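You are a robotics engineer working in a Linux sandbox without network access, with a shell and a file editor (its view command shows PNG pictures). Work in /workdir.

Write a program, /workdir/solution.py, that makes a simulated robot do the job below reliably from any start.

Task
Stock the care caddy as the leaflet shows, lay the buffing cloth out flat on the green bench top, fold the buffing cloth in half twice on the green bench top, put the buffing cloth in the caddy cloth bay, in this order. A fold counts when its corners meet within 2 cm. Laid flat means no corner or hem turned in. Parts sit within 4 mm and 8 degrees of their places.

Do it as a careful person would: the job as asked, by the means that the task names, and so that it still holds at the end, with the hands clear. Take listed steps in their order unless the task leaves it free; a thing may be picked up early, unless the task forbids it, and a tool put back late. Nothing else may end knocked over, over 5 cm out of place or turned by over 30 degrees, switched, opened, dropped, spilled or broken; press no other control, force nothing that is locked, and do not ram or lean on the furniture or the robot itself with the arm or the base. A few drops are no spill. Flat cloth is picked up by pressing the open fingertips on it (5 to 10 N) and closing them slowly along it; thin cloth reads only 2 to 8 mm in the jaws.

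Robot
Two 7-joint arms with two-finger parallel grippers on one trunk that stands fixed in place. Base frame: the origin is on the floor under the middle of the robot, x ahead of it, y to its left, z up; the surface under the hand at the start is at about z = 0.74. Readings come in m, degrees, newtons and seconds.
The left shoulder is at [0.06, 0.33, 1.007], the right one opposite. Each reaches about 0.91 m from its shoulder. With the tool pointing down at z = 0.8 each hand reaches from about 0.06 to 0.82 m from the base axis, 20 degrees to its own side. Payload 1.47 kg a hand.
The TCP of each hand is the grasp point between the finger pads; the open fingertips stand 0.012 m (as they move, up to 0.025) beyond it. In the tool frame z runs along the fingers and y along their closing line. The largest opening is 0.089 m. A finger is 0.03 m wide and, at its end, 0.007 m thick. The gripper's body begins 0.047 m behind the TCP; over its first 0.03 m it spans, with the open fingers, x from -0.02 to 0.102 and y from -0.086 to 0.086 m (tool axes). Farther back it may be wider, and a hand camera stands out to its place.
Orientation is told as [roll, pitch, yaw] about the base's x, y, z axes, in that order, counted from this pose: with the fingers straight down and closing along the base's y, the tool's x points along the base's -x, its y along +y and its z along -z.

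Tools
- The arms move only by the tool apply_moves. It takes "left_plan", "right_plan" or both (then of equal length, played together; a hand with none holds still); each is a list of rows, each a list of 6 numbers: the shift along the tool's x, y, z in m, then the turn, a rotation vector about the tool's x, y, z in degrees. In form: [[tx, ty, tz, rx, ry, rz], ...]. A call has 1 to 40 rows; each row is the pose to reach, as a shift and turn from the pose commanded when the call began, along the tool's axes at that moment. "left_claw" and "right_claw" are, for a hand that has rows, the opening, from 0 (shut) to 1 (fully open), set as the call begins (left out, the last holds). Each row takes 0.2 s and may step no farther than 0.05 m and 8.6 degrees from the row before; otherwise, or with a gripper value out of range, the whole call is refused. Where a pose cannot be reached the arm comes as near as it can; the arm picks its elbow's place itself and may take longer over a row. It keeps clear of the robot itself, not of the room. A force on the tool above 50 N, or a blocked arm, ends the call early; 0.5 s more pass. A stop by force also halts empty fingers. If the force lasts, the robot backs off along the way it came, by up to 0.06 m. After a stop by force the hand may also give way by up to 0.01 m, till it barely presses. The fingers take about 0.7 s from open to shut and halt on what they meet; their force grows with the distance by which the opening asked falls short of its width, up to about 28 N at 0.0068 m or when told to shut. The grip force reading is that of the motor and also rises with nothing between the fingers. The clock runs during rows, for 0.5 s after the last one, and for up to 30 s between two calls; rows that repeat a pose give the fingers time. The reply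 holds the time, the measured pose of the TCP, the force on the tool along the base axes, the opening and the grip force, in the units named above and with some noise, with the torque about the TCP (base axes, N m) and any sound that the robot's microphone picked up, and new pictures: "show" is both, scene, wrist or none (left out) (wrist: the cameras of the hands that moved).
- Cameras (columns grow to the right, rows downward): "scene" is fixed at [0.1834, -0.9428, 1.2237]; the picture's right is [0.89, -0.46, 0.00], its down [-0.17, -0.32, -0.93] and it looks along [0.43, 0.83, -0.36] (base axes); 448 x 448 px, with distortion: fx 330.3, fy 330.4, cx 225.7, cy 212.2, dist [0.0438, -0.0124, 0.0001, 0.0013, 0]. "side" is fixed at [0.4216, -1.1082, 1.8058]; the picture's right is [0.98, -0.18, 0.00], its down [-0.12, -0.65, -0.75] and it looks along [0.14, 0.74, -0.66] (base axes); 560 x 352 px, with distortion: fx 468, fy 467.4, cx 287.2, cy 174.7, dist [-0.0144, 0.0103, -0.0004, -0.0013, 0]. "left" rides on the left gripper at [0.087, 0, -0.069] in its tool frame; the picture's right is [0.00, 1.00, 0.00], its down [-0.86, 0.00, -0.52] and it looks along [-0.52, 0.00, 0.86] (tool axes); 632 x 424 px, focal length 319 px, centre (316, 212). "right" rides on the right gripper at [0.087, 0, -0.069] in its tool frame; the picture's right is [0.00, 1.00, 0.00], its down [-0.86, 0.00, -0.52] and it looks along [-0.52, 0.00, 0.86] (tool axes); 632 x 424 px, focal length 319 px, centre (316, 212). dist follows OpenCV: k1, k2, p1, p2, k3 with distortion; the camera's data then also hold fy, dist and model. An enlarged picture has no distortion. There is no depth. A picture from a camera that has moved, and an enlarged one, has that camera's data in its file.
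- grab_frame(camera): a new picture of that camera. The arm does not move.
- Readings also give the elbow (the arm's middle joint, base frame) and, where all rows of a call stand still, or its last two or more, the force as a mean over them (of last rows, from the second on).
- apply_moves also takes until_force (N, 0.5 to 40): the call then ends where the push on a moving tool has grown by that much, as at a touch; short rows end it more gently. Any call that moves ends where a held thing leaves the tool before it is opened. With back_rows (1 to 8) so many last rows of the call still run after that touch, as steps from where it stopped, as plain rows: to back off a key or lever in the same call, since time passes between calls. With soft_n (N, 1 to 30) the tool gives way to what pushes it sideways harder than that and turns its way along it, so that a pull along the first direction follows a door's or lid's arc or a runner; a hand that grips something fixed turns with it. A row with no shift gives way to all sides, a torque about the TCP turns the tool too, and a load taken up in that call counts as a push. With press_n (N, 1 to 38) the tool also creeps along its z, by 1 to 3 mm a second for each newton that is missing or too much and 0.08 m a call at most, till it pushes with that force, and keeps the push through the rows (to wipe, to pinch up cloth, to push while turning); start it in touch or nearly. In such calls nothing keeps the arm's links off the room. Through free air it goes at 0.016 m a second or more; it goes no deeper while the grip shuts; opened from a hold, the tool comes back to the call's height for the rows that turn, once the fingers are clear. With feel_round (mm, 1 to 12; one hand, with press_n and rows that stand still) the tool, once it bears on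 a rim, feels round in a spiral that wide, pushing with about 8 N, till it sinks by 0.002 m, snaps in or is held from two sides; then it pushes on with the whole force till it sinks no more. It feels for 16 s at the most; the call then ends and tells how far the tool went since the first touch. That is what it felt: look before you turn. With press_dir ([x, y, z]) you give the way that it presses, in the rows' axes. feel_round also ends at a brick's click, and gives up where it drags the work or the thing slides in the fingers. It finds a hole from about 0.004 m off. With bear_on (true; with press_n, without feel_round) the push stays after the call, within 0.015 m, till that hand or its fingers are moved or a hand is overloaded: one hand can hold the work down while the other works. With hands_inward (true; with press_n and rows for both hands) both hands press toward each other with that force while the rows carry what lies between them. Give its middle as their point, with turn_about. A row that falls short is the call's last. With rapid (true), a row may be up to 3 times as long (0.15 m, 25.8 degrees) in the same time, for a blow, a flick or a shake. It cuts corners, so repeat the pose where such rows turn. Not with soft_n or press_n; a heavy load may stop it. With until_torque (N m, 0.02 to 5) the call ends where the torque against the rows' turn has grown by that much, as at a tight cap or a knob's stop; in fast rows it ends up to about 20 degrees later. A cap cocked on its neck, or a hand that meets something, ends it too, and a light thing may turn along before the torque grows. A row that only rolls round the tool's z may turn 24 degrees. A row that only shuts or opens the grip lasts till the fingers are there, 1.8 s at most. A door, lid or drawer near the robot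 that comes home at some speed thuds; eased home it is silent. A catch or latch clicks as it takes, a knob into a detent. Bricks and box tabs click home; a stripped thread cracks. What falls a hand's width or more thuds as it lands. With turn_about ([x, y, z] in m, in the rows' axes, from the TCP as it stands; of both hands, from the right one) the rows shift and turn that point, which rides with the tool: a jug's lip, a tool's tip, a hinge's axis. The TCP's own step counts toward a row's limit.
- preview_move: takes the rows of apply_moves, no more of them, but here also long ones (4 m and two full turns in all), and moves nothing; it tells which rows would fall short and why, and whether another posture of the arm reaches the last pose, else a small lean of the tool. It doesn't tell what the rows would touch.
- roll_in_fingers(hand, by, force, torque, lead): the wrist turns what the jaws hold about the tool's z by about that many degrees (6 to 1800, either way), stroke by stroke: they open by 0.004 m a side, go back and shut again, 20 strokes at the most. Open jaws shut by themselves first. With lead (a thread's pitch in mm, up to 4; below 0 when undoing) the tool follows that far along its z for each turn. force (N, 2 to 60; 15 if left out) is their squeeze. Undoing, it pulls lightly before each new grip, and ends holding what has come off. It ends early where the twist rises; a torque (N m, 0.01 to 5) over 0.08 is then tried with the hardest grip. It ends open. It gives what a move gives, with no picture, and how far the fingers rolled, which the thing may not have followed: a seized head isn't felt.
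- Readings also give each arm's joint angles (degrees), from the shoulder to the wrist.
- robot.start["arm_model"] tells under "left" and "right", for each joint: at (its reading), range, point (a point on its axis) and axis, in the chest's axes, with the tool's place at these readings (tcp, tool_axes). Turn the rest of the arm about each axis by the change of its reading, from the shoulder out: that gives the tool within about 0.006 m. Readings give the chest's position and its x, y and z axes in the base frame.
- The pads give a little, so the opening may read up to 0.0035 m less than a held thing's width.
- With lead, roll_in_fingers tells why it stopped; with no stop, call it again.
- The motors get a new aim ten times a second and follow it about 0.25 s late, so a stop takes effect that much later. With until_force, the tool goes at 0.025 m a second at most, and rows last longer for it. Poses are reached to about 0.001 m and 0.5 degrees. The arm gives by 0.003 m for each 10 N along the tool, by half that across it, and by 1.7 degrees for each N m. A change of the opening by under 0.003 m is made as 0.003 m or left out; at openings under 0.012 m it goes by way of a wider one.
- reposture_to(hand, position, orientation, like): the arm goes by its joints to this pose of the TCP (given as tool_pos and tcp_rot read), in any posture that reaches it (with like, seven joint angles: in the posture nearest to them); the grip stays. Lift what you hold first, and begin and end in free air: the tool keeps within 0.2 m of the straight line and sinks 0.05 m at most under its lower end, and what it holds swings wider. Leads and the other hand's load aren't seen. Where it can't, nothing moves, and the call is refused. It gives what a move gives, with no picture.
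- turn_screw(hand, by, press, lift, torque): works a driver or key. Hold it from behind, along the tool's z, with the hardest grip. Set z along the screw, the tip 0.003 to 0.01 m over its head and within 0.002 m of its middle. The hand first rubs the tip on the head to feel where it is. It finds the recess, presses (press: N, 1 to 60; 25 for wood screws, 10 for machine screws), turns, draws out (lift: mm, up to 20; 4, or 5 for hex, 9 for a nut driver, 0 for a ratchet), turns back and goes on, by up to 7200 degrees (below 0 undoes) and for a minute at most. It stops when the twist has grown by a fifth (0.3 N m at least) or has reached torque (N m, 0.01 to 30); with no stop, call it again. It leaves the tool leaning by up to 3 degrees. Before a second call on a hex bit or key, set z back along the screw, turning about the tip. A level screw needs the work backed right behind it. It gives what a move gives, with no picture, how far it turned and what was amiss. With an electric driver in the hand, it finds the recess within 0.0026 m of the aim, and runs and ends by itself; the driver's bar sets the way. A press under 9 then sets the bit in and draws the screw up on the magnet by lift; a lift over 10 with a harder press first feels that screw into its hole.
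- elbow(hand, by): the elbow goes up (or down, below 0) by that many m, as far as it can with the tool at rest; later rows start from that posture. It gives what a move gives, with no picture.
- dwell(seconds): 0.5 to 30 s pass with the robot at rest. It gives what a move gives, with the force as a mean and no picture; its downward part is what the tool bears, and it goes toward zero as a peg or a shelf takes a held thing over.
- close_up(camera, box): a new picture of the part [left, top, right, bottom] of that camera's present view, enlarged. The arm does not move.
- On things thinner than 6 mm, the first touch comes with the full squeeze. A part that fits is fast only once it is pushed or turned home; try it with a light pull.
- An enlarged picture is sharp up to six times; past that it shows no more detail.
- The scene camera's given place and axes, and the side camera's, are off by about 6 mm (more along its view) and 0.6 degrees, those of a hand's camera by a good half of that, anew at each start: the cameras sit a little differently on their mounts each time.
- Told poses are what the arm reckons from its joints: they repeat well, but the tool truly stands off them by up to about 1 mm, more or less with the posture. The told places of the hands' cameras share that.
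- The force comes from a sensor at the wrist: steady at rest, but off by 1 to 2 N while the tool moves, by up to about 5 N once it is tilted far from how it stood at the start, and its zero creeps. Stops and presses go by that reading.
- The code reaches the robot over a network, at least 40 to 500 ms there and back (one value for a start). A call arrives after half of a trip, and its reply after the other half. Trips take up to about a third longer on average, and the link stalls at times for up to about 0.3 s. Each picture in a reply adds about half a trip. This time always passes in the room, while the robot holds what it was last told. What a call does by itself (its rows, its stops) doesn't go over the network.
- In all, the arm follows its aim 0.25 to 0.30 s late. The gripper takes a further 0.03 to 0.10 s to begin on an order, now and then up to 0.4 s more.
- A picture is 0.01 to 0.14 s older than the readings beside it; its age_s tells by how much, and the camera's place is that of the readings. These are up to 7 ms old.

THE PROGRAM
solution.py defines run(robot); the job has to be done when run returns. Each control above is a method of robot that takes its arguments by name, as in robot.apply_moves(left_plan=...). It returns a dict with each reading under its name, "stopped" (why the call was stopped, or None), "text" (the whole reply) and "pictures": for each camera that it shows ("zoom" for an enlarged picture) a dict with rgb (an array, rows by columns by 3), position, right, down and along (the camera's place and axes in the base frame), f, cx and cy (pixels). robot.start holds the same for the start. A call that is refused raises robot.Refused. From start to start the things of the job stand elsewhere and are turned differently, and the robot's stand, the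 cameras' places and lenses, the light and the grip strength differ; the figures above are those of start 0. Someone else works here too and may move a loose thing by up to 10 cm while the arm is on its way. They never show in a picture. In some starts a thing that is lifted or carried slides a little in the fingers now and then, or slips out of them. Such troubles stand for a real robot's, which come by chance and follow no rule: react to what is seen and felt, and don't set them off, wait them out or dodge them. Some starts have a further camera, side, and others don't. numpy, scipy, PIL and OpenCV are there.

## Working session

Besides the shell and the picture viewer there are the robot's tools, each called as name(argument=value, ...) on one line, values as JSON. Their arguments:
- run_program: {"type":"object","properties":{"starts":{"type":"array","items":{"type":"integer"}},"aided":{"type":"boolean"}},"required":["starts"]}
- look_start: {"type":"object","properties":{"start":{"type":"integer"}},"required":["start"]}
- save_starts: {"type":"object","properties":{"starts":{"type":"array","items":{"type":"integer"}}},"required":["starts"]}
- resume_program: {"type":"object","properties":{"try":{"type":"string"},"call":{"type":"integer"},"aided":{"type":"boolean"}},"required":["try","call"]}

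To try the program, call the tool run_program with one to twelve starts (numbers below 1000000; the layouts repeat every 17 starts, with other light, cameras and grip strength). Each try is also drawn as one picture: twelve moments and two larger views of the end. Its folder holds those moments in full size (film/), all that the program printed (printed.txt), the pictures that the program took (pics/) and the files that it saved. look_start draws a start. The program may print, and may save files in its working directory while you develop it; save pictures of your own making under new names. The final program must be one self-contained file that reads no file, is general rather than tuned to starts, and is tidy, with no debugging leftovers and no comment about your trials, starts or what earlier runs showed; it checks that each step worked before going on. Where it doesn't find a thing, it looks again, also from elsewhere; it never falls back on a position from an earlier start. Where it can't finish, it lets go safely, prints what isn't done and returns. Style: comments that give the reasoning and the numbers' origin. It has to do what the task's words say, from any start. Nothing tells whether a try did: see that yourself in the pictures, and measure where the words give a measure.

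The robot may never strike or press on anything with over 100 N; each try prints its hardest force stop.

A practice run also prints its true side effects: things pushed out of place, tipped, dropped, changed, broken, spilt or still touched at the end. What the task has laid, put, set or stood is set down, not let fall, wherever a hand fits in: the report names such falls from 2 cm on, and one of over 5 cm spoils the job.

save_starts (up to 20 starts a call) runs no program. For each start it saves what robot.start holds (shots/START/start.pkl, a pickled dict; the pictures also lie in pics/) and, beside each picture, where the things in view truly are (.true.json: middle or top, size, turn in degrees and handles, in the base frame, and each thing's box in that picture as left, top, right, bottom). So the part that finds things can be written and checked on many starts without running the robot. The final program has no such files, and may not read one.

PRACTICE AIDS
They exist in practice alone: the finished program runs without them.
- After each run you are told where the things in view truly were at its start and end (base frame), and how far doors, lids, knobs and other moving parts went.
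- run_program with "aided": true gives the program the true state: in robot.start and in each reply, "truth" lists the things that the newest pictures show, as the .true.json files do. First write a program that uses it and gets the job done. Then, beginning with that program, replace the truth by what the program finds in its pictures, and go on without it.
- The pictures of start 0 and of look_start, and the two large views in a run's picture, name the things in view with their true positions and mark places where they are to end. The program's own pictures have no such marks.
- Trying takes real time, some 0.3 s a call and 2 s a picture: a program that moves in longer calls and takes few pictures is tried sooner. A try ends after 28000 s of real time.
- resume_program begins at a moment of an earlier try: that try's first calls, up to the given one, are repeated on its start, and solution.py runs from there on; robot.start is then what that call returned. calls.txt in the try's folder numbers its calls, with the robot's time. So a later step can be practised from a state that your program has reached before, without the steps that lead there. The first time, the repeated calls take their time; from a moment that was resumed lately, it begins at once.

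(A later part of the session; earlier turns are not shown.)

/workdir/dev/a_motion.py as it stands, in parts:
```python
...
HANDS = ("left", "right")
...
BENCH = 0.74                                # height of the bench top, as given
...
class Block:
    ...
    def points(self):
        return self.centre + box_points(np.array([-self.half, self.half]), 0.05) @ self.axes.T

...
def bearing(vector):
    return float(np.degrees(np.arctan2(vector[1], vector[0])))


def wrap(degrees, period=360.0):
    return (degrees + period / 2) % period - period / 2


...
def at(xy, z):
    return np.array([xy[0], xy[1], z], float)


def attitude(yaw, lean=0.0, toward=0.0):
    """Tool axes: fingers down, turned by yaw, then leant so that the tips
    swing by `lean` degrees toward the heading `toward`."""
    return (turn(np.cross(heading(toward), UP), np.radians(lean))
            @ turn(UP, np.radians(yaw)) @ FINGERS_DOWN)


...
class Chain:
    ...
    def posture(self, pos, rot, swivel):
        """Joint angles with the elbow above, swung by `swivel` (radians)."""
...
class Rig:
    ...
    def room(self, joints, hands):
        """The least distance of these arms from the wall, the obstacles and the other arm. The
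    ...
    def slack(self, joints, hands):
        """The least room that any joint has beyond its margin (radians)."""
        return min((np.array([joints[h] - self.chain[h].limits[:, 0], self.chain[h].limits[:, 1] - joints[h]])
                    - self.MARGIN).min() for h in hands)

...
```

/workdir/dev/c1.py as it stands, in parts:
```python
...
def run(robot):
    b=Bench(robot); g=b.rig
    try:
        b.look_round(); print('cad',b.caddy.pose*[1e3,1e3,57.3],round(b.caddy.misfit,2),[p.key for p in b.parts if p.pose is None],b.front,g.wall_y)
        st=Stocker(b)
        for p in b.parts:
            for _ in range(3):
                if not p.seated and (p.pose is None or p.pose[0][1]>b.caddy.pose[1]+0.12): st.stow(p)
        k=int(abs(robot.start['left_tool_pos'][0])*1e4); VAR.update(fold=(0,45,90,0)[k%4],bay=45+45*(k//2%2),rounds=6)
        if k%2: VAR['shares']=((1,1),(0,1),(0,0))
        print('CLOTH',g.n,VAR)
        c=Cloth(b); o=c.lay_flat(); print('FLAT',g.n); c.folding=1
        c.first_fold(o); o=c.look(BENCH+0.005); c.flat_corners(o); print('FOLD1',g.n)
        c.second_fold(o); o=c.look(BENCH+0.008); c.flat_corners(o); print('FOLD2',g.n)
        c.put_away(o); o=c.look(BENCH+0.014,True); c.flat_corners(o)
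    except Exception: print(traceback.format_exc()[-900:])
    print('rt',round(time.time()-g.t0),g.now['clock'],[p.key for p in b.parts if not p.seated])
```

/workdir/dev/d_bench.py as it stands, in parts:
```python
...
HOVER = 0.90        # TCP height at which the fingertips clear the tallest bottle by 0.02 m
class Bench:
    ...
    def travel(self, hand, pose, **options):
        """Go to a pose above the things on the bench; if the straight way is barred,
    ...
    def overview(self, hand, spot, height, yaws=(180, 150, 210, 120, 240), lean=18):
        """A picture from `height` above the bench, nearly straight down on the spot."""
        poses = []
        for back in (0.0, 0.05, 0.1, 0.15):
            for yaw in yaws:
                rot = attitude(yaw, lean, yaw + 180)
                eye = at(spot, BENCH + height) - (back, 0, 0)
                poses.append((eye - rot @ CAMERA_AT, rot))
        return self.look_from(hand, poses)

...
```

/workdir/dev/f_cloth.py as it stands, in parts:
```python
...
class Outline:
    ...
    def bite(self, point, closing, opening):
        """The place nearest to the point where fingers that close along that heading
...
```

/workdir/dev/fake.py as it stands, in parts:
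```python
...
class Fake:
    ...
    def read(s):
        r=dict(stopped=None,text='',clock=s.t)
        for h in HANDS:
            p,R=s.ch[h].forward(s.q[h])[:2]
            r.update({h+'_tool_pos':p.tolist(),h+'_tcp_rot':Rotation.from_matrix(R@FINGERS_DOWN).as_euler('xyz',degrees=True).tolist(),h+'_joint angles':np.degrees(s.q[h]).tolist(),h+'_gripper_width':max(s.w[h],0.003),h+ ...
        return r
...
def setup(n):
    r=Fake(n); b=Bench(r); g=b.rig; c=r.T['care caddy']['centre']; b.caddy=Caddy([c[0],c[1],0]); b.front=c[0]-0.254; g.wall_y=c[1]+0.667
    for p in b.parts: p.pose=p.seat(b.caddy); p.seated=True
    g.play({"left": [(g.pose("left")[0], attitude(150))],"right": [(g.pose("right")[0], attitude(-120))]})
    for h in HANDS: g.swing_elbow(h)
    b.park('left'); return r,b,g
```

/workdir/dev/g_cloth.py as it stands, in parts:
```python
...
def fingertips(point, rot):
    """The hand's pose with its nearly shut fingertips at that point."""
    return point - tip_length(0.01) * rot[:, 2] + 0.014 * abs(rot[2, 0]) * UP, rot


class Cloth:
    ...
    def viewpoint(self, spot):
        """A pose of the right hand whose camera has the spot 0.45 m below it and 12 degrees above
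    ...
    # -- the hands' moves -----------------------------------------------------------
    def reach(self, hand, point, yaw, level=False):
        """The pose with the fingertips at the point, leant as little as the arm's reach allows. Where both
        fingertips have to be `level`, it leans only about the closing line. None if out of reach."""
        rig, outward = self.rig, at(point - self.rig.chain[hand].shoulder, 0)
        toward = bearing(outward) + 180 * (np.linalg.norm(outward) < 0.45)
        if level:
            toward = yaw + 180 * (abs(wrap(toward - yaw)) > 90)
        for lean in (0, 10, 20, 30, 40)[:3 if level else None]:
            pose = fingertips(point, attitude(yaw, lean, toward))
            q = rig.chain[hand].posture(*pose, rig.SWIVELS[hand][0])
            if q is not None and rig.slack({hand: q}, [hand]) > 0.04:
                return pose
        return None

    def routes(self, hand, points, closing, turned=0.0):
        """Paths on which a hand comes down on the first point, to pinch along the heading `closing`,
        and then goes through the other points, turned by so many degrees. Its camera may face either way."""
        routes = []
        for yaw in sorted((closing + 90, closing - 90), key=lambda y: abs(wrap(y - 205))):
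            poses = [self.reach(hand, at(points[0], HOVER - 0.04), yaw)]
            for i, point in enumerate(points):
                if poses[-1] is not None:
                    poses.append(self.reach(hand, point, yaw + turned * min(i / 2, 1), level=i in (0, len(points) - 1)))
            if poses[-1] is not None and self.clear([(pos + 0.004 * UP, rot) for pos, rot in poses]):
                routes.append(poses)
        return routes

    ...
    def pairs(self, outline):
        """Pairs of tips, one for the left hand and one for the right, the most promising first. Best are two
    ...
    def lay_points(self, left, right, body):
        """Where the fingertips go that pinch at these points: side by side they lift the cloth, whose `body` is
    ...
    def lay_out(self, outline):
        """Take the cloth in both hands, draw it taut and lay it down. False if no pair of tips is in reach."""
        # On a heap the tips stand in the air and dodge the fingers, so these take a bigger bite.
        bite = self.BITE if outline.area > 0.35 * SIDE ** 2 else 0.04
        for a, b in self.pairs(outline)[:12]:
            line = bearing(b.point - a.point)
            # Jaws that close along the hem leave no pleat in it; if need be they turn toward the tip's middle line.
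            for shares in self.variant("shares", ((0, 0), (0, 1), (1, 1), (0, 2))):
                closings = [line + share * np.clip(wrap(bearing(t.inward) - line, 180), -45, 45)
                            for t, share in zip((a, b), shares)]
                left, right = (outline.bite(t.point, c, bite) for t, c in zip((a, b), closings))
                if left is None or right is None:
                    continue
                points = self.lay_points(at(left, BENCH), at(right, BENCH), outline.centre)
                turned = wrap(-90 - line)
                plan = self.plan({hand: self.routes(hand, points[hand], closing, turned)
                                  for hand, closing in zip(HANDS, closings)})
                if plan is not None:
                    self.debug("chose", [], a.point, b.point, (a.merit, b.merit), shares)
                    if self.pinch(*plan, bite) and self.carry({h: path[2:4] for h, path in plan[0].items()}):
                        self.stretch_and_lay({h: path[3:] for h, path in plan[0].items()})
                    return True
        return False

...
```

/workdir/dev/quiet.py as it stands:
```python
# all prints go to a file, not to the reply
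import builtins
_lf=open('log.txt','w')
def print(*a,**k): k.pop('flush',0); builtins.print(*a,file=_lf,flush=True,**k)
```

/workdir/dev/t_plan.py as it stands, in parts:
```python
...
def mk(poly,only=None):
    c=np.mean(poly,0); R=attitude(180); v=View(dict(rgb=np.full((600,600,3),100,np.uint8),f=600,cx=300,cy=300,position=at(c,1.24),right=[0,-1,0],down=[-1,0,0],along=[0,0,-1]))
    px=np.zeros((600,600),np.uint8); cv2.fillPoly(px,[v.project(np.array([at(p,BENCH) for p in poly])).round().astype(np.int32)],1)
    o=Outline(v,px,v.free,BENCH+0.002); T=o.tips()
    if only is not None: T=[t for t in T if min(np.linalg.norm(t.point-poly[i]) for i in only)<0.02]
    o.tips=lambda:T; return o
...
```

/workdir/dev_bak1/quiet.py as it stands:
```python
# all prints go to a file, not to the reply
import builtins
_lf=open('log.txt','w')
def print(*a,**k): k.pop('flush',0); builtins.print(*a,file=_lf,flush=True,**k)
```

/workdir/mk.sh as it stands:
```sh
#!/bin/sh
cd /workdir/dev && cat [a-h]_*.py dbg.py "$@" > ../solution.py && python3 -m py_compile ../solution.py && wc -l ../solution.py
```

```bash
cd /workdir; python3 - <<'EOF'
import re
p='dev/g_cloth.py'; s=open(p).read()
s=s.replace('''    def reach(self, hand, point, yaw, level=False):
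        """The pose with the fingertips at the point, leant as little as the arm's reach allows. Where both
        fingertips have to be `level`, it leans only about the closing line. None if out of reach."""
        rig, outward = self.rig, at(point - self.rig.chain[hand].shoulder, 0)
        toward = bearing(outward) + 180 * (np.linalg.norm(outward) < 0.45)
        if level:
            toward = yaw + 180 * (abs(wrap(toward - yaw)) > 90)
        for lean in (0, 10, 20, 30, 40)[:3 if level else None]:
            pose = fingertips(point, attitude(yaw, lean, toward))
''','''    def reach(self, hand, point, yaw, level=False, partner=None):
        """The pose with the fingertips at the point, leant as little as the arm's reach allows. Where both
        fingertips have to be `level`, it leans only about the closing line. With the other hand close
        by at the heading `partner`, the wrist leans away from it. None if out of reach."""
        rig, outward = self.rig, at(point - self.rig.chain[hand].shoulder, 0)
        toward = bearing(outward) + 180 * (np.linalg.norm(outward) < 0.45) if partner is None else partner
        if level:
            toward = yaw + 180 * (abs(wrap(toward - yaw)) > 90)
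        for lean in (0, 10, 20, 30, 40)[partner is not None:4 if level else None]:
            pose = fingertips(point, attitude(yaw, lean, toward))
''')
s=s.replace('''    def routes(self, hand, points, closing, turned=0.0):''','''    def routes(self, hand, points, closing, turned=0.0, partner=None):''')
s=s.replace('''            poses = [self.reach(hand, at(points[0], HOVER - 0.04), yaw)]
            for i, point in enumerate(points):
                if poses[-1] is not None:
                    poses.append(self.reach(hand, point, yaw + turned * min(i / 2, 1), level=i in (0, len(points) - 1)))
''','''            poses = []
            for i, point in enumerate([at(points[0], HOVER - 0.04)] + points):
                if not poses or poses[-1] is not None:
                    by = turned * np.clip((i - 1) / 2, 0, 1)
                    poses.append(self.reach(hand, point, yaw + by, i in (1, len(points)),
                                            None if partner is None else partner + by))
''')
s=s.replace('''            for shares in self.variant("shares", ((0, 0), (0, 1), (1, 1), (0, 2))):
                closings = [line + share * np.clip(wrap(bearing(t.inward) - line, 180), -45, 45)
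                            for t, share in zip((a, b), shares)]
''','''            for shares in self.variant("shares", ((0, 0), (0, 45), (45, 45), (0, 90), (90, 90))):
                closings = [line + np.copysign(share, wrap(bearing(t.inward) - line, 180)) for t, share in zip((a, b), shares)]
''')
s=s.replace('''                plan = self.plan({hand: self.routes(hand, points[hand], closing, turned)
                                  for hand, closing in zip(HANDS, closings)})
''','''                close = np.linalg.norm(right - left) < 0.21      # the wrists need that much
                plan = self.plan({hand: self.routes(hand, points[hand], closing, turned,
                                                    partner if close and share == 90 else None)
                                  for hand, closing, share, partner in zip(HANDS, closings, shares, (line, line + 180))})
''')
open(p,'w').write(s)
p='dev/c1.py'; s=open(p).read()
s=s.replace("((1,1),(0,1),(0,0))","((45,45),(0,45),(0,0),(0,90),(90,90))")
open(p,'w').write(s)
EOF
python3 dev/t_plan.py 0 12 14
```

```text
start 0 0.278 -0.036
  heap view [-0.01 -0.  ] -> False cpu1.6 sim2 rep0
  trail view [-0.01 -0.  ]   l:yaw167 ln0 sw-33 -> None cpu0.5 sim24 rep1
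  near view [-0.01  0.  ]  (0, 0)   r:yaw180 ln0 sw1 l:yaw180 ln0 sw-24 span0.36 -> True cpu0.8 sim33 rep1
  far view [-0.01 -0.  ]  (0, 0)   r:yaw180 ln0 sw-0 l:yaw180 ln0 sw-30 span0.36 -> True cpu1.0 sim35 rep2
  left view [-0.01 -0.  ] -> False cpu5.4 sim9 rep1
  right view [-0.01 -0.  ]  (90, 90) FAILED there is no clear way for the left arm cpu2.8 sim3 rep0
  fold1 view [-0.01 -0.  ]   r:yaw270 ln0 sw2 l:yaw270 ln0 sw-29 -> None cpu0.5 sim27 rep3
  fold2 view [-0.01  0.  ]   l:yaw180 ln0 sw-35 -> None cpu0.5 sim28 rep1
  bay view [-0.01  0.  ]   r:yaw180 ln0 sw2 -> None cpu0.3 sim30 rep3
start 12 0.278 0.164
  heap view [-0.08 -0.12]  (0, 90)   r:yaw77 ln30 sw5 l:yaw167 ln0 sw19 span0.35 -> True cpu3.7 sim39 rep3
  trail view [-0.08 -0.04]   l:yaw167 ln0 sw-33 -> None cpu0.6 sim41 rep6
  near view [-0.08 -0.04]  (0, 0)   r:yaw180 ln0 sw-1 l:yaw180 ln0 sw-10 span0.36 -> True cpu1.1 sim43 rep6
  far view [-0.01 -0.08]  (0, 0)   r:yaw180 ln20 sw9 l:yaw180 ln0 sw-37 span0.36 -> True cpu1.7 sim32 rep0
  left view [-0.08 -0.04] -> False cpu6.3 sim13 rep3
  right view [-0.08 -0.04]  (0, 0)   r:yaw270 ln10 sw-29 l:yaw270 ln0 sw-10 span0.36 -> True cpu3.3 sim43 rep7
  fold1 view [-0.01 -0.08]   r:yaw270 ln0 sw-0 l:yaw270 ln0 sw-8 -> None cpu0.7 sim26 rep1
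  fold2 view [-0.08 -0.04]   l:yaw180 ln0 sw-33 -> None cpu0.6 sim38 rep6
  bay view [-0.01 -0.08]   r:yaw180 ln20 sw10 -> None cpu1.2 sim30 rep3
start 14 0.428 -0.036
  heap view [-0.09  0.  ]  (90, 90)   r:yaw77 ln20 sw-1 l:yaw257 ln10 sw-39 span0.30 -> True cpu4.0 sim37 rep2
  trail view [-0.01  0.  ]   l:yaw167 ln0 sw-31 -> None cpu0.5 sim34 rep2
  near view [-0.01  0.  ]  (0, 0)   r:yaw180 ln0 sw-3 l:yaw180 ln0 sw-22 span0.36 -> True cpu0.9 sim33 rep1
  far view [-0.01  0.  ]  (0, 0)   r:yaw180 ln10 sw-4 l:yaw180 ln0 sw-38 span0.36 -> True cpu1.2 sim36 rep2
  left view [-0.01  0.  ] -> False cpu5.9 sim7 rep0
  right view [-0.01  0.  ] -> False cpu5.9 sim1 rep0
  fold1 view [-0.01  0.  ]   r:yaw270 ln0 sw-1 l:yaw270 ln0 sw-27 -> None cpu0.5 sim22 rep1
  fold2 view [-0.01  0.  ]   l:yaw180 ln0 sw-31 -> None cpu0.7 sim33 rep3
  bay view [-0.01  0.  ]   r:yaw180 ln0 sw-2 -> None cpu0.5 sim33 rep4
```

```bash
cd /workdir; cat > dev/t_heap.py <<'EOF'
src=open('/workdir/dev/t_plan.py').read().split('for n in map')[0]; exec(src)
for n in map(int,sys.argv[1:]):
    r,b,g=setup(n); c=Cloth(b); print('\nstart',n,round(c.front,3),round(c.right,3),g.wall_y)
    P=c.viewpoint(c.spot); b.travel('right',P)
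    h=at(r.T['buffing cloth']['centre'],BENCH)
    H=[h+(0.03,0.12,0),h+(-0.06,0.02,0),h+(-0.02,-0.1,0),h+(0.06,-0.02,0)]
    o=mk(H)
    for a,bb in c.pairs(o):
        line=bearing(bb.point-a.point); print(a.point,bb.point,line)
        L,R=(o.bite(t.point,line+90,0.04) for t in (a,bb)); print(L,R)
        pts=c.lay_points(at(L,BENCH),at(R,BENCH),o.centre)
        rt={hh:c.routes(hh,pts[hh],line+90,wrap(-90-line),pp) for hh,pp in zip(HANDS,(line,line+180))}; print({k:len(v) for k,v in rt.items()})
        for rl in rt['left']:
            for rr in rt['right']:
              for sw in ((0,0),(3,0),(5,0),(3,1)):
                for i in range(len(rl)):
                    J={hh:g.chain[hh].posture(*p[i],g.SWIVELS[hh][k]) for hh,p,k in (('left',rl,sw[0]),('right',rr,sw[1]))}
                    print(i,round(g.room(J,HANDS),3),round(g.slack(J,HANDS),2),end=' | ')
                print(sw)
EOF
python3 dev/t_heap.py 0
```

```text
start 0 0.278 -0.036 0.465
[0.559 0.322 0.742] [0.51  0.103 0.742] -102.7963724560417
[0.544 0.267 0.742] [0.52  0.151 0.742]
{'left': 0, 'right': 2}
```

```bash
cd /workdir; ./mk.sh quiet.py r1.py c1.py
```

```text
2180 ../solution.py
```

run_program(starts=[0,2,3,4,5,7,11,12], aided=true)

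```text
start 0: the program ran to its end; ended at 324 s after 158 calls; force stops 0; side effects: none; picture: runs/021_start0/film.png
truly, at the start (base frame, m): guitar polish bottle middle [0.393, -0.368, 0.796], turned -91.0 degrees; lemon oil bottle middle [0.301, -0.284, 0.789], turned 161.0 degrees; fret paste tin middle [0.343, -0.108, 0.753], turned 46.0 degrees; string cleaner stick middle [0.376, -0.269, 0.78], turned 45.0 degrees; fret eraser middle [0.445, 0.059, 0.754], turned -123.0 degrees; dusting brush middle [0.466, -0.008, 0.79], turned -83.0 degrees; buffing cloth middle [0.529, 0.203, 0.759], its own corners [[0.486, 0.209, 0.741], [0.553, 0.142, 0.741], [0.571, 0.149, 0.801], [0.549, 0.329, 0.742]], 25% lying open; green bench top top [0.678, 0.035, 0.74], turned 90.0 degrees; caddy cloth bay top [0.532, -0.136, 0.746], turned 90.0 degrees; care caddy middle [0.532, -0.202, 0.757], turned -90.0 degrees
truly, at the end (base frame, m): guitar polish bottle middle [0.393, -0.368, 0.796], turned -91.0 degrees; lemon oil bottle middle [0.301, -0.284, 0.789], turned 161.0 degrees; fret paste tin middle [0.343, -0.108, 0.753], turned 46.0 degrees; string cleaner stick middle [0.376, -0.269, 0.78], turned 45.0 degrees; fret eraser middle [0.466, -0.328, 0.774], turned -90.0 degrees; dusting brush middle [0.472, -0.26, 0.798], turned -83.0 degrees; buffing cloth middle [0.465, 0.129, 0.746], its own corners [[0.344, 0.276, 0.741], [0.335, -0.007, 0.744], [0.589, -0.001, 0.741], [0.571, 0.184, 0.752]], 76% lying open; green bench top top [0.678, 0.035, 0.74], turned 90.0 degrees; caddy cloth bay top [0.532, -0.136, 0.746], turned 90.0 degrees; care caddy middle [0.532, -0.202, 0.757], turned -90.0 degrees

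start 2: the program ran to its end; ended at 344 s after 172 calls; force stops 0; side effects: none; picture: runs/021_start2/film.png
truly, at the start (base frame, m): guitar polish bottle middle [0.354, -0.129, 0.796], turned 0.0 degrees; lemon oil bottle middle [0.486, 0.029, 0.789], turned -49.0 degrees; fret paste tin middle [0.429, -0.204, 0.753], turned -172.0 degrees; string cleaner stick middle [0.405, -0.314, 0.78], turned -56.0 degrees; fret eraser middle [0.359, 0.0, 0.754], turned -66.0 degrees; dusting brush middle [0.546, 0.051, 0.79], turned -124.0 degrees; buffing cloth middle [0.515, 0.221, 0.758], its own corners [[0.478, 0.229, 0.741], [0.504, 0.122, 0.741], [0.451, 0.195, 0.745], [0.596, 0.329, 0.741]], 23% lying open; green bench top top [0.727, 0.035, 0.74], turned 90.0 degrees; caddy cloth bay top [0.582, -0.136, 0.746], turned 90.0 degrees; care caddy middle [0.582, -0.202, 0.757], turned -90.0 degrees
truly, at the end (base frame, m): guitar polish bottle middle [0.354, -0.129, 0.796], turned 0.0 degrees; lemon oil bottle middle [0.649, -0.262, 0.797], turned -50.0 degrees; fret paste tin middle [0.429, -0.204, 0.753], turned -172.0 degrees; string cleaner stick middle [0.405, -0.314, 0.78], turned -56.0 degrees; fret eraser middle [0.516, -0.328, 0.774], turned -90.0 degrees; dusting brush middle [0.522, -0.261, 0.798], turned -124.0 degrees; buffing cloth middle [0.462, 0.203, 0.75], its own corners [[0.406, 0.136, 0.751], [0.498, 0.246, 0.765], [0.516, 0.119, 0.743], [0.405, 0.06, 0.742]], 35% lying open; green bench top top [0.727, 0.035, 0.74], turned 90.0 degrees; caddy cloth bay top [0.582, -0.136, 0.746], turned 90.0 degrees; care caddy middle [0.582, -0.202, 0.757], turned -90.0 degrees

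start 3: the program ran to its end; ended at 381 s after 172 calls; force stops 0; side effects: none; picture: runs/021_start3/film.png
truly, at the start (base frame, m): guitar polish bottle middle [0.301, -0.248, 0.796], turned -48.0 degrees; lemon oil bottle middle [0.368, -0.177, 0.789], turned 104.0 degrees; fret paste tin middle [0.392, 0.165, 0.753], turned 108.0 degrees; string cleaner stick middle [0.344, -0.328, 0.78], turned 72.0 degrees; fret eraser middle [0.383, -0.397, 0.754], turned -46.0 degrees; dusting brush middle [0.424, 0.021, 0.79], turned -87.0 degrees; buffing cloth middle [0.555, 0.188, 0.762], its own corners [[0.511, 0.191, 0.741], [0.57, 0.113, 0.741], [0.512, 0.174, 0.767], [0.63, 0.291, 0.741]], 23% lying open; green bench top top [0.677, 0.035, 0.74], turned 90.0 degrees; caddy cloth bay top [0.532, -0.136, 0.746], turned 90.0 degrees; care caddy middle [0.532, -0.202, 0.757], turned -90.0 degrees
truly, at the end (base frame, m): guitar polish bottle middle [0.599, -0.33, 0.804], turned -49.0 degrees; lemon oil bottle middle [0.368, -0.177, 0.789], turned 104.0 degrees; fret paste tin middle [0.531, -0.329, 0.775], turned 137.0 degrees; string cleaner stick middle [0.344, -0.328, 0.78], turned 72.0 degrees; fret eraser middle [0.383, -0.397, 0.754], turned -46.0 degrees; dusting brush middle [0.473, -0.259, 0.798], turned -87.0 degrees; buffing cloth middle [0.514, 0.111, 0.748], its own corners [[0.348, 0.211, 0.75], [0.491, 0.06, 0.745], [0.607, 0.005, 0.741], [0.61, 0.235, 0.742]], 62% lying open; green bench top top [0.677, 0.035, 0.74], turned 90.0 degrees; caddy cloth bay top [0.532, -0.136, 0.746], turned 90.0 degrees; care caddy middle [0.532, -0.202, 0.757], turned -90.0 degrees; care kit leaflet middle [0.845, -0.097, 0.873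], turned -107.0 degrees

start 4: the program ran to its end; ended at 328 s after 155 calls; force stops 0; side effects: ck cloth on the floor; picture: runs/021_start4/film.png
truly, at the start (base frame, m): guitar polish bottle middle [0.384, -0.277, 0.796], turned -124.0 degrees; lemon oil bottle middle [0.405, 0.113, 0.789], turned 51.0 degrees; fret paste tin middle [0.38, -0.13, 0.753], turned 21.0 degrees; string cleaner stick middle [0.313, -0.243, 0.78], turned 66.0 degrees; fret eraser middle [0.343, -0.404, 0.754], turned 131.0 degrees; dusting brush middle [0.406, 0.041, 0.79], turned -118.0 degrees; buffing cloth middle [0.571, 0.201, 0.761], its own corners [[0.522, 0.175, 0.741], [0.596, 0.086, 0.741], [0.515, 0.154, 0.75], [0.576, 0.353, 0.741]], 25% lying open; green bench top top [0.677, 0.035, 0.74], turned 90.0 degrees; caddy cloth bay top [0.532, -0.136, 0.746], turned 90.0 degrees; care caddy middle [0.532, -0.202, 0.757], turned -90.0 degrees
truly, at the end (base frame, m): guitar polish bottle middle [0.384, -0.277, 0.796], turned -124.0 degrees; lemon oil bottle middle [0.599, -0.262, 0.797], turned 51.0 degrees; fret paste tin middle [0.38, -0.13, 0.753], turned 21.0 degrees; string cleaner stick middle [0.313, -0.243, 0.78], turned 66.0 degrees; fret eraser middle [0.343, -0.404, 0.754], turned 131.0 degrees; dusting brush middle [0.472, -0.26, 0.798], turned -118.0 degrees; buffing cloth middle [0.263, 0.011, 0.026], its own corners [[0.258, 0.0, 0.031], [0.202, -0.158, 0.021], [0.448, -0.019, 0.002], [0.259, 0.199, 0.001]], 65% lying open; green bench top top [0.677, 0.035, 0.74], turned 90.0 degrees; caddy cloth bay top [0.532, -0.136, 0.746], turned 90.0 degrees; care caddy middle [0.532, -0.202, 0.757], turned -90.0 degrees

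start 5: the program ran to its end; ended at 329 s after 158 calls; force stops 0; side effects: none; picture: runs/021_start5/film.png
truly, at the start (base frame, m): guitar polish bottle middle [0.313, -0.271, 0.796], turned -43.0 degrees; lemon oil bottle middle [0.381, -0.307, 0.789], turned 110.0 degrees; fret paste tin middle [0.362, -0.105, 0.753], turned -145.0 degrees; string cleaner stick middle [0.324, -0.195, 0.78], turned -144.0 degrees; fret eraser middle [0.461, 0.058, 0.754], turned -138.0 degrees; dusting brush middle [0.373, -0.033, 0.79], turned -64.0 degrees; buffing cloth middle [0.484, 0.199, 0.76], its own corners [[0.437, 0.175, 0.741], [0.488, 0.11, 0.741], [0.421, 0.15, 0.763], [0.538, 0.288, 0.744]], 21% lying open; green bench top top [0.677, 0.085, 0.74], turned 90.0 degrees; caddy cloth bay top [0.532, -0.086, 0.746], turned 90.0 degrees; care caddy middle [0.532, -0.152, 0.757], turned -90.0 degrees; care kit leaflet middle [0.835, -0.106, 0.873], turned -90.0 degrees
truly, at the end (base frame, m): guitar polish bottle middle [0.599, -0.281, 0.804], turned -43.0 degrees; lemon oil bottle middle [0.381, -0.307, 0.789], turned 110.0 degrees; fret paste tin middle [0.362, -0.105, 0.753], turned -145.0 degrees; string cleaner stick middle [0.324, -0.195, 0.78], turned -144.0 degrees; fret eraser middle [0.466, -0.277, 0.774], turned -90.0 degrees; dusting brush middle [0.373, -0.033, 0.79], turned -64.0 degrees; buffing cloth middle [0.444, 0.226, 0.751], its own corners [[0.352, 0.161, 0.742], [0.409, 0.322, 0.752], [0.353, 0.137, 0.743], [0.52, 0.153, 0.744]], 37% lying open; green bench top top [0.677, 0.085, 0.74], turned 90.0 degrees; caddy cloth bay top [0.532, -0.086, 0.746], turned 90.0 degrees; care caddy middle [0.532, -0.152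, 0.757], turned -90.0 degrees

start 7: the program ran to its end; ended at 278 s after 135 calls; force stops 0; side effects: none; picture: runs/021_start7/film.png
truly, at the start (base frame, m): guitar polish bottle middle [0.365, -0.163, 0.796], turned -120.0 degrees; lemon oil bottle middle [0.333, -0.273, 0.789], turned 77.0 degrees; fret paste tin middle [0.32, 0.146, 0.753], turned -50.0 degrees; string cleaner stick middle [0.285, -0.28, 0.78], turned -107.0 degrees; fret eraser middle [0.343, -0.029, 0.754], turned 161.0 degrees; dusting brush middle [0.341, 0.026, 0.79], turned -79.0 degrees; buffing cloth middle [0.458, 0.246, 0.763], its own corners [[0.408, 0.25, 0.741], [0.428, 0.142, 0.741], [0.392, 0.236, 0.796], [0.547, 0.356, 0.741]], 23% lying open; green bench top top [0.677, 0.135, 0.74], turned 90.0 degrees; caddy cloth bay top [0.532, -0.036, 0.746], turned 90.0 degrees; care caddy middle [0.532, -0.102, 0.757], turned -90.0 degrees; care kit leaflet middle [0.841, -0.05, 0.873], turned -89.0 degrees
truly, at the end (base frame, m): guitar polish bottle middle [0.365, -0.163, 0.796], turned -120.0 degrees; lemon oil bottle middle [0.333, -0.273, 0.789], turned 77.0 degrees; fret paste tin middle [0.533, -0.229, 0.775], turned -50.0 degrees; string cleaner stick middle [0.285, -0.28, 0.78], turned -107.0 degrees; fret eraser middle [0.343, -0.029, 0.754], turned 161.0 degrees; dusting brush middle [0.473, -0.159, 0.798], turned -79.0 degrees; buffing cloth middle [0.559, 0.282, 0.745], its own corners [[0.411, 0.302, 0.742], [0.613, 0.097, 0.741], [0.458, 0.295, 0.741], [0.615, 0.472, 0.741]], 55% lying open; green bench top top [0.677, 0.135, 0.74], turned 90.0 degrees; caddy cloth bay top [0.532, -0.036, 0.746], turned 90.0 degrees

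start 11: the program ran to its end; ended at 315 s after 158 calls; force stops 0; side effects: ck cloth on the floor; picture: runs/021_start11/film.png
truly, at the start (base frame, m): guitar polish bottle middle [0.443, -0.049, 0.796], turned -155.0 degrees; lemon oil bottle middle [0.441, -0.231, 0.789], turned -49.0 degrees; fret paste tin middle [0.618, 0.106, 0.753], turned 8.0 degrees; string cleaner stick middle [0.498, -0.102, 0.78], turned 164.0 degrees; fret eraser middle [0.412, 0.017, 0.754], turned -49.0 degrees; dusting brush middle [0.511, 0.123, 0.79], turned -92.0 degrees; buffing cloth middle [0.629, 0.312, 0.758], its own corners [[0.574, 0.296, 0.741], [0.619, 0.217, 0.741], [0.667, 0.203, 0.744], [0.677, 0.419, 0.742]], 27% lying open; green bench top top [0.777, 0.135, 0.74], turned 90.0 degrees; caddy cloth bay top [0.632, -0.036, 0.746], turned 90.0 degrees; care caddy middle [0.632, -0.102, 0.757], turned -90.0 degrees
truly, at the end (base frame, m): guitar polish bottle middle [0.443, -0.049, 0.796], turned -155.0 degrees; lemon oil bottle middle [0.441, -0.231, 0.789], turned -49.0 degrees; fret paste tin middle [0.632, -0.228, 0.775], turned 7.0 degrees; string cleaner stick middle [0.498, -0.102, 0.78], turned 164.0 degrees; fret eraser middle [0.412, 0.017, 0.754], turned -49.0 degrees; dusting brush middle [0.572, -0.16, 0.798], turned -86.0 degrees; buffing cloth middle [0.341, 0.366, 0.013], its own corners [[0.384, 0.358, 0.001], [0.351, 0.303, 0.001], [0.246, 0.282, 0.031], [0.221, 0.427, 0.001]], 32% lying open; green bench top top [0.777, 0.135, 0.74], turned 90.0 degrees; caddy cloth bay top [0.632, -0.036, 0.746], turned 90.0 degrees; care caddy middle [0.632, -0.102, 0.757], turned -90.0 degrees

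start 12: the program ran to its end; ended at 429 s after 204 calls; force stops 0; side effects: none; picture: runs/021_start12/film.png
truly, at the start (base frame, m): guitar polish bottle middle [0.301, -0.18, 0.796], turned 37.0 degrees; lemon oil bottle middle [0.37, -0.057, 0.789], turned 36.0 degrees; fret paste tin middle [0.308, 0.043, 0.753], turned 35.0 degrees; string cleaner stick middle [0.31, -0.047, 0.78], turned 146.0 degrees; fret eraser middle [0.356, 0.217, 0.754], turned -167.0 degrees; dusting brush middle [0.421, 0.234, 0.79], turned -113.0 degrees; buffing cloth middle [0.554, 0.369, 0.765], its own corners [[0.506, 0.347, 0.741], [0.6, 0.295, 0.741], [0.508, 0.337, 0.797], [0.563, 0.488, 0.741]], 19% lying open; green bench top top [0.677, 0.235, 0.74], turned 90.0 degrees; caddy cloth bay top [0.532, 0.064, 0.746], turned 90.0 degrees; care caddy middle [0.532, -0.002, 0.757], turned -90.0 degrees; care kit leaflet middle [0.813, 0.095, 0.873], turned -70.0 degrees
truly, at the end (base frame, m): guitar polish bottle middle [0.599, -0.13, 0.804], turned 37.0 degrees; lemon oil bottle middle [0.37, -0.057, 0.789], turned 36.0 degrees; fret paste tin middle [0.308, 0.043, 0.753], turned 35.0 degrees; string cleaner stick middle [0.31, -0.047, 0.78], turned 146.0 degrees; fret eraser middle [0.466, -0.129, 0.774], turned -90.0 degrees; dusting brush middle [0.472, -0.06, 0.798], turned -113.0 degrees; buffing cloth middle [0.53, 0.359, 0.745], its own corners [[0.383, 0.269, 0.745], [0.6, 0.191, 0.753], [0.477, 0.443, 0.741], [0.521, 0.493, 0.763]], 59% lying open; green bench top top [0.677, 0.235, 0.74], turned 90.0 degrees; caddy cloth bay top [0.532, 0.064, 0.746], turned 90.0 degrees; care kit leaflet middle [0.813, 0.095, 0.873], turned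 -70.0 degrees; care caddy middle [0.532, -0.002, 0.757], turned -90.0 degrees
```

```bash
cd /workdir; for s in 0 4 ; do echo "=== $s"; sed -n '/CLOTH/,$p' runs/021_start$s/log.txt | cut -c1-210; done; python3 dev/story.py 021/0 021/2 021/3 021/4
```

```text
=== 0
CLOTH 46 {'fold': 45, 'bay': 45, 'rounds': 6, 'shares': ((45, 45), (0, 45), (0, 0), (0, 90), (90, 90))}
#49 t=96 sides [223, 136, 191, 118] 26 152
    truth [[486, 209, 741], [553, 142, 741], [571, 149, 801], [549, 329, 742]] 0.25 0.801
#49 t=96 chose [524, 343, 742] [506, 107, 742] [290, 469] [0, 90000]
#58 t=120 shut r[525, 128, 746] yaw86 ln10 sw-1 F[-0.7, 0.3, 6.3] w3.6 l[532, 315, 745] yaw176 ln0 sw-36 F[0.9, -0.2, 6.0] w7.6
#59 t=123 carried l[641, 198, 1031] yaw180 ln0 sw-45 F[0.3, 0.2, 0.4] w3.2 r[643, 13, 1031] yaw90 ln10 sw1 F[0.0, 0.0, -0.5] w2.4
#60 t=128 stretched l[642, 273, 1033] yaw180 ln0 sw-43 F[0.1, -2.1, 0.2] w3.6 r[642, 14, 1032] yaw90 ln10 sw1 F[-0.3, 2.0, 0.0] w2.4
#61 t=132 carried l[332, 268, 746] yaw180 ln0 sw-31 F[1.4, -1.5, 4.9] w3.6 r[332, 15, 749] yaw90 ln10 sw-1 F[0.5, 1.4, 2.4] w2.4
#61 t=132 laid r[332, 15, 749] yaw90 ln10 sw-1 F[0.5, 1.4, 2.4] w2.4 l[332, 268, 746] yaw180 ln0 sw-31 F[1.4, -1.5, 4.9] w3.6
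#62 t=135 open r[332, 15, 748] yaw90 ln10 sw-1 F[-0.2, 0.3, 0.2] w39.6 l[332, 268, 747] yaw180 ln0 sw-31 F[0.1, 0.0, 0.2] w39.6
#69 t=146 sides [148, 216, 236, 282] 43 186
    truth [[461, 81, 741], [380, -22, 744], [497, 128, 742], [338, 292, 742]] 0.4 0.778
#69 t=146 chose [314, 290, 742] [497, 127, 742] [3, 916] [0, 90000]
#76 t=169 shut r[470, 126, 743] yaw138 ln10 sw-1 F[-1.0, 1.1, 5.3] w0.0 l[329, 270, 744] yaw228 ln0 sw-50 F[0.2, -0.7, 6.3] w2.4
#76 t=169 laid r[470, 126, 743] yaw138 ln10 sw-1 F[-1.0, 1.1, 5.3] w0.0 l[329, 270, 744] yaw228 ln0 sw-50 F[0.2, -0.7, 6.3] w2.4
#79 t=172 open r[470, 126, 743] yaw138 ln10 sw-1 F[0.2, 0.3, 0.1] w40.0 l[328, 270, 744] yaw228 ln0 sw-50 F[0.3, -0.2, 0.1] w40.5
#88 t=185 sides [74, 276, 254, 253] 28 188
    truth [[461, 81, 741], [339, -28, 748], [503, 135, 742], [348, 290, 744]] 0.41 0.773
#88 t=185 chose [319, 296, 742] [503, 134, 742] [487, 980] [0, 90000]
#94 t=206 shut r[476, 133, 744] yaw139 ln10 sw-2 F[-0.6, 0.4, 6.6] w3.6 l[335, 277, 744] yaw229 ln0 sw-46 F[-0.1, -0.6, 6.2] w2.8
#95 t=210 carried l[291, 214, 1038] yaw182 ln20 sw-50 F[0.1, -0.1, -0.8] w2.8 r[291, 15, 1037] yaw90 ln20 sw1 F[-0.2, 0.4, -0.2] w2.4
#96 t=212 stretched l[291, 225, 1038] yaw182 ln20 sw-49 F[0.2, -2.3, -0.5] w2.8 r[290, 16, 1037] yaw90 ln20 sw1 F[-0.3, 2.2, 0.0] w2.4
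#97 t=216 carried l[596, 220, 744] yaw180 ln0 sw-35 F[0.0, -1.3, 1.3] w2.8 r[599, 14, 748] yaw90 ln10 sw4 F[0.2, 1.2, 1.3] w2.4
#97 t=216 laid r[599, 14, 748] yaw90 ln10 sw4 F[0.2, 1.2, 1.3] w2.4 l[596, 220, 744] yaw180 ln0 sw-35 F[0.0, -1.3, 1.3] w2.8
#100 t=219 open r[598, 13, 748] yaw90 ln10 sw4 F[0.0, -0.1, 0.2] w39.6 l[596, 220, 744] yaw180 ln0 sw-35 F[0.1, 0.1, 0.5] w39.6
#109 t=232 sides [258, 264, 220, 259] 20 249
    truth [[347, 269, 741], [345, -7, 746], [590, -2, 741], [573, 182, 751]] 0.71 0.772
#109 t=232 chose [348, 268, 742] [343, -11, 742] [963, 26] [45000, 45000]
#116 t=252 shut r[362, 12, 742] yaw134 ln0 sw0 F[-1.0, -0.9, 6.1] w2.8 l[364, 245, 742] yaw224 ln0 sw-36 F[-0.3, -0.7, 6.2] w0.0
#116 t=252 laid r[362, 12, 742] yaw134 ln0 sw0 F[-1.0, -0.9, 6.1] w2.8 l[364, 245, 742] yaw224 ln0 sw-36 F[-0.3, -0.7, 6.2] w0.0
#119 t=256 open r[362, 12, 742] yaw134 ln0 sw0 F[0.1, -0.3, -0.1] w39.6 l[364, 245, 742] yaw224 ln0 sw-36 F[0.1, -0.3, 0.6] w40.0
#128 t=268 sides [269, 268, 265, 218] 20 253
    truth [[344, 272, 741], [340, -5, 743], [591, -1, 741], [571, 184, 752]] 0.73 0.772
#128 t=268 chose [345, 270, 742] [339, -8, 742] [930, 414] [45000, 45000]
#134 t=285 shut r[358, 13, 742] yaw134 ln0 sw0 F[-0.3, 0.4, 4.8] w2.4 l[362, 248, 742] yaw224 ln0 sw-34 F[0.2, 0.3, 6.0] w0.0
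#134 t=285 laid r[358, 13, 742] yaw134 ln0 sw0 F[-0.3, 0.4, 4.8] w2.4 l[362, 248, 742] yaw224 ln0 sw-34 F[0.2, 0.3, 6.0] w0.0
#137 t=288 open r[358, 13, 742] yaw134 ln0 sw0 F[-0.2, -0.3, 0.0] w39.2 l[362, 249, 742] yaw224 ln0 sw-34 F[-0.1, -0.2, 0.5] w40.0
#146 t=300 sides [268, 270, 268, 220] 21 255
    truth [[346, 272, 741], [337, -6, 743], [590, -1, 741], [571, 184, 752]] 0.74 0.772
#146 t=300 chose [347, 270, 742] [336, -8, 742] [918, 568] [45000, 45000]
#152 t=317 shut r[356, 13, 742] yaw132 ln0 sw0 F[0.2, -0.6, 5.6] w2.4 l[364, 247, 742] yaw223 ln1 sw-31 F[0.6, 0.9, 6.3] w0.0
#152 t=317 laid r[356, 13, 742] yaw132 ln0 sw0 F[0.2, -0.6, 5.6] w2.4 l[364, 247, 742] yaw223 ln1 sw-31 F[0.6, 0.9, 6.3] w0.0
#155 t=320 open r[356, 13, 742] yaw132 ln0 sw0 F[-0.4, -0.2, -0.2] w40.5 l[364, 247, 742] yaw223 ln1 sw-31 F[0.1, -0.2, 0.6] w40.0
Traceback (most recent call last):
  File "solution.py", line 2175, in run
    c=Cloth(b); o=c.lay_flat(); print('FLAT',g.n); c.folding=1
                  ~~~~~~~~~~^^
  File "solution.py", line 2025, in lay_flat
    raise Failed("the cloth does not lie flat")
<run_path>.Failed: the cloth does not lie flat

rt 440 323.9 ['polish', 'oil', 'paste', 'strings']
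=== 4
CLOTH 43 {'fold': 90, 'bay': 90, 'rounds': 6}
#46 t=88 sides [221, 136, 245, 99] 32 145
    truth [[522, 175, 741], [596, 86, 741], [515, 154, 750], [576, 353, 741]] 0.25 0.797
#46 t=88 chose [575, 353, 742] [596, 86, 742] [173, 768] [45000, 45000]
#54 t=110 shut r[579, 112, 744] yaw229 ln1 sw-1 F[-0.7, -0.7, 6.4] w2.0 l[567, 324, 742] yaw139 ln0 sw-29 F[-1.4, -0.3, 7.6] w2.9
#55 t=113 carried l[640, 226, 1031] yaw135 ln0 sw-34 F[0.1, 0.0, -0.3] w2.9 r[644, 15, 1032] yaw225 ln9 sw-1 F[0.0, 0.5, -0.1] w2.0
#56 t=119 stretched l[641, 332, 1034] yaw135 ln0 sw-33 F[0.7, -1.8, -0.8] w2.9 r[643, 17, 1032] yaw225 ln9 sw-1 F[-0.5, 2.5, -0.2] w2.0
#58 t=125 carried l[331, 329, 745] yaw135 ln0 sw-26 F[0.6, -1.8, -0.1] w2.9 r[332, 16, 746] yaw225 ln0 sw-2 F[0.0, 1.8, 0.7] w2.0
#58 t=125 laid r[332, 16, 746] yaw225 ln0 sw-2 F[0.0, 1.8, 0.7] w2.0 l[331, 329, 745] yaw135 ln0 sw-26 F[0.6, -1.8, -0.1] w2.9
#59 t=126 open r[332, 15, 745] yaw225 ln0 sw-2 F[0.0, 0.0, -0.1] w40.0 l[331, 329, 745] yaw135 ln0 sw-26 F[0.2, 0.2, -0.4] w40.0
#66 t=135 sides [87, 460, 231, 212] 83 174
    truth [[456, 153, 741], [382, 16, 741], [299, 96, 741], [333, 347, 741]] 0.36 0.784
#66 t=135 chose [332, 346, 742] [299, 96, 742] [992, 910] [0, 0]
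#74 t=155 shut r[318, 116, 743] yaw172 ln0 sw-0 F[-0.5, -0.6, 7.1] w2.0 l[331, 319, 742] yaw172 ln0 sw-19 F[0.3, -0.9, 5.1] w2.3
#75 t=159 carried l[642, 215, 1032] yaw180 ln0 sw-37 F[0.3, 0.4, -0.7] w2.3 r[642, 17, 1033] yaw180 ln10 sw3 F[-0.2, -0.1, -0.4] w2.0
#76 t=162 stretched l[642, 249, 1033] yaw180 ln0 sw-36 F[-0.1, -1.3, -0.9] w2.3 r[641, 19, 1033] yaw180 ln10 sw3 F[0.0, 1.6, -0.3] w2.0
#77 t=166 carried l[332, 245, 745] yaw180 ln0 sw-18 F[0.4, -1.1, -0.2] w2.3 r[333, 15, 745] yaw180 ln0 sw-1 F[-0.1, 0.9, -0.4] w2.0
#77 t=166 laid r[333, 15, 745] yaw180 ln0 sw-1 F[-0.1, 0.9, -0.4] w2.0 l[332, 245, 745] yaw180 ln0 sw-18 F[0.4, -1.1, -0.2] w2.3
#78 t=168 open r[333, 15, 745] yaw180 ln0 sw-1 F[0.0, -0.1, -0.1] w40.0 l[332, 245, 745] yaw180 ln0 sw-18 F[0.1, 0.3, -0.5] w39.6
#85 t=177 sides [209, 247, 291, 307] 16 261
    truth [[530, 295, 741], [595, 7, 741], [309, 5, 741], [337, 262, 744]] 0.78 0.774
#85 t=177 chose [530, 295, 742] [594, 6, 742] [956, 904] [0, 0]
#93 t=198 shut r[582, 30, 742] yaw193 ln1 sw-2 F[-0.6, 2.0, 5.7] w3.2 l[525, 268, 742] yaw192 ln0 sw-31 F[0.5, -0.8, 5.2] w1.6
#94 t=203 carried l[290, 261, 1036] yaw181 ln11 sw-51 F[0.9, 0.4, -0.8] w0.0 r[289, 16, 1030] yaw180 ln1 sw3 F[0.3, 0.1, -0.4] w1.6
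#95 t=205 laid r[290, 17, 785] yaw180 ln1 sw-1 F[0.2, 0.2, 0.1] w1.6 l[295, 259, 787] yaw181 ln11 sw-39 F[1.0, -0.1, -0.4] w0.0
#98 t=209 open r[290, 17, 785] yaw180 ln1 sw-1 F[0.1, 0.1, 0.3] w39.6 l[296, 259, 787] yaw181 ln11 sw-39 F[0.6, 0.5, -0.4] w40.0
#107 t=220 sides [88, 67, 127, 119] 16 91
    truth [[258, -1, 31], [202, -158, 21], [448, -19, 2], [259, 199, 1]] 0.65 0.07
#109 t=226 trail [207, 106, 740]
   REFUSED reposture_to it found no way there; nothing moved left [140.39099643972756, 70.57607794813737, -102.2068232054852, 130.69573238633558, 44.8408670596094, 106.26283808733628, 15.122588767150202] [ 143.
#114 t=238 shut l[204, 104, 726] yaw189 ln10 sw-55 F[0.7, 0.5, -0.9] w0.0
#114 t=238 laid l[204, 104, 726] yaw189 ln10 sw-55 F[0.7, 0.5, -0.9] w0.0
#115 t=239 open l[204, 104, 726] yaw189 ln10 sw-55 F[0.7, 0.5, -0.9] w40.0
#126 t=264 sides [94, 62, 118, 117] 15 90
    truth [[258, 0, 31], [201, -158, 21], [448, -19, 2], [259, 199, 1]] 0.65 0.07
#127 t=269 trail [211, 92, 740]
   REFUSED reposture_to it found no way there; nothing moved left [138.76962403438898, 70.40070049790872, -100.85768565815606, 127.68927685820033, 45.10408334924438, 106.59357501334067, 17.111683817212782] [142
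#132 t=281 shut l[208, 91, 726] yaw190 ln10 sw-51 F[0.5, 0.0, -0.8] w0.0
#132 t=281 laid l[208, 91, 726] yaw190 ln10 sw-51 F[0.5, 0.0, -0.8] w0.0
#133 t=283 open l[208, 91, 726] yaw190 ln10 sw-51 F[0.5, 0.1, -0.8] w40.0
#144 t=308 sides [108, 44, 113, 122] 14 90
    truth [[258, 0, 31], [202, -158, 21], [448, -19, 2], [259, 199, 1]] 0.65 0.07
#145 t=313 trail [209, 104, 740]
   REFUSED reposture_to it found no way there; nothing moved left [140.93023087073198, 70.58558842254982, -102.18430634845743, 130.71626750428055, 44.63760758827071, 105.80749246194503, 14.795758932090012] [145
#150 t=324 shut l[206, 103, 727] yaw189 ln10 sw-48 F[1.0, 0.2, -0.8] w0.0
#150 t=324 laid l[206, 103, 727] yaw189 ln10 sw-48 F[1.0, 0.2, -0.8] w0.0
#151 t=326 open l[204, 103, 727] yaw189 ln10 sw-48 F[1.0, 0.3, -0.6] w40.0
Traceback (most recent call last):
  File "solution.py", line 2175, in run
    c=Cloth(b); o=c.lay_flat(); print('FLAT',g.n); c.folding=1
                  ~~~~~~~~~~^^
  File "solution.py", line 2025, in lay_flat
    raise Failed("the cloth does not lie flat")
<run_path>.Failed: the cloth does not lie flat

rt 453 327.8 ['polish', 'paste', 'strings', 'eraser']
24
```

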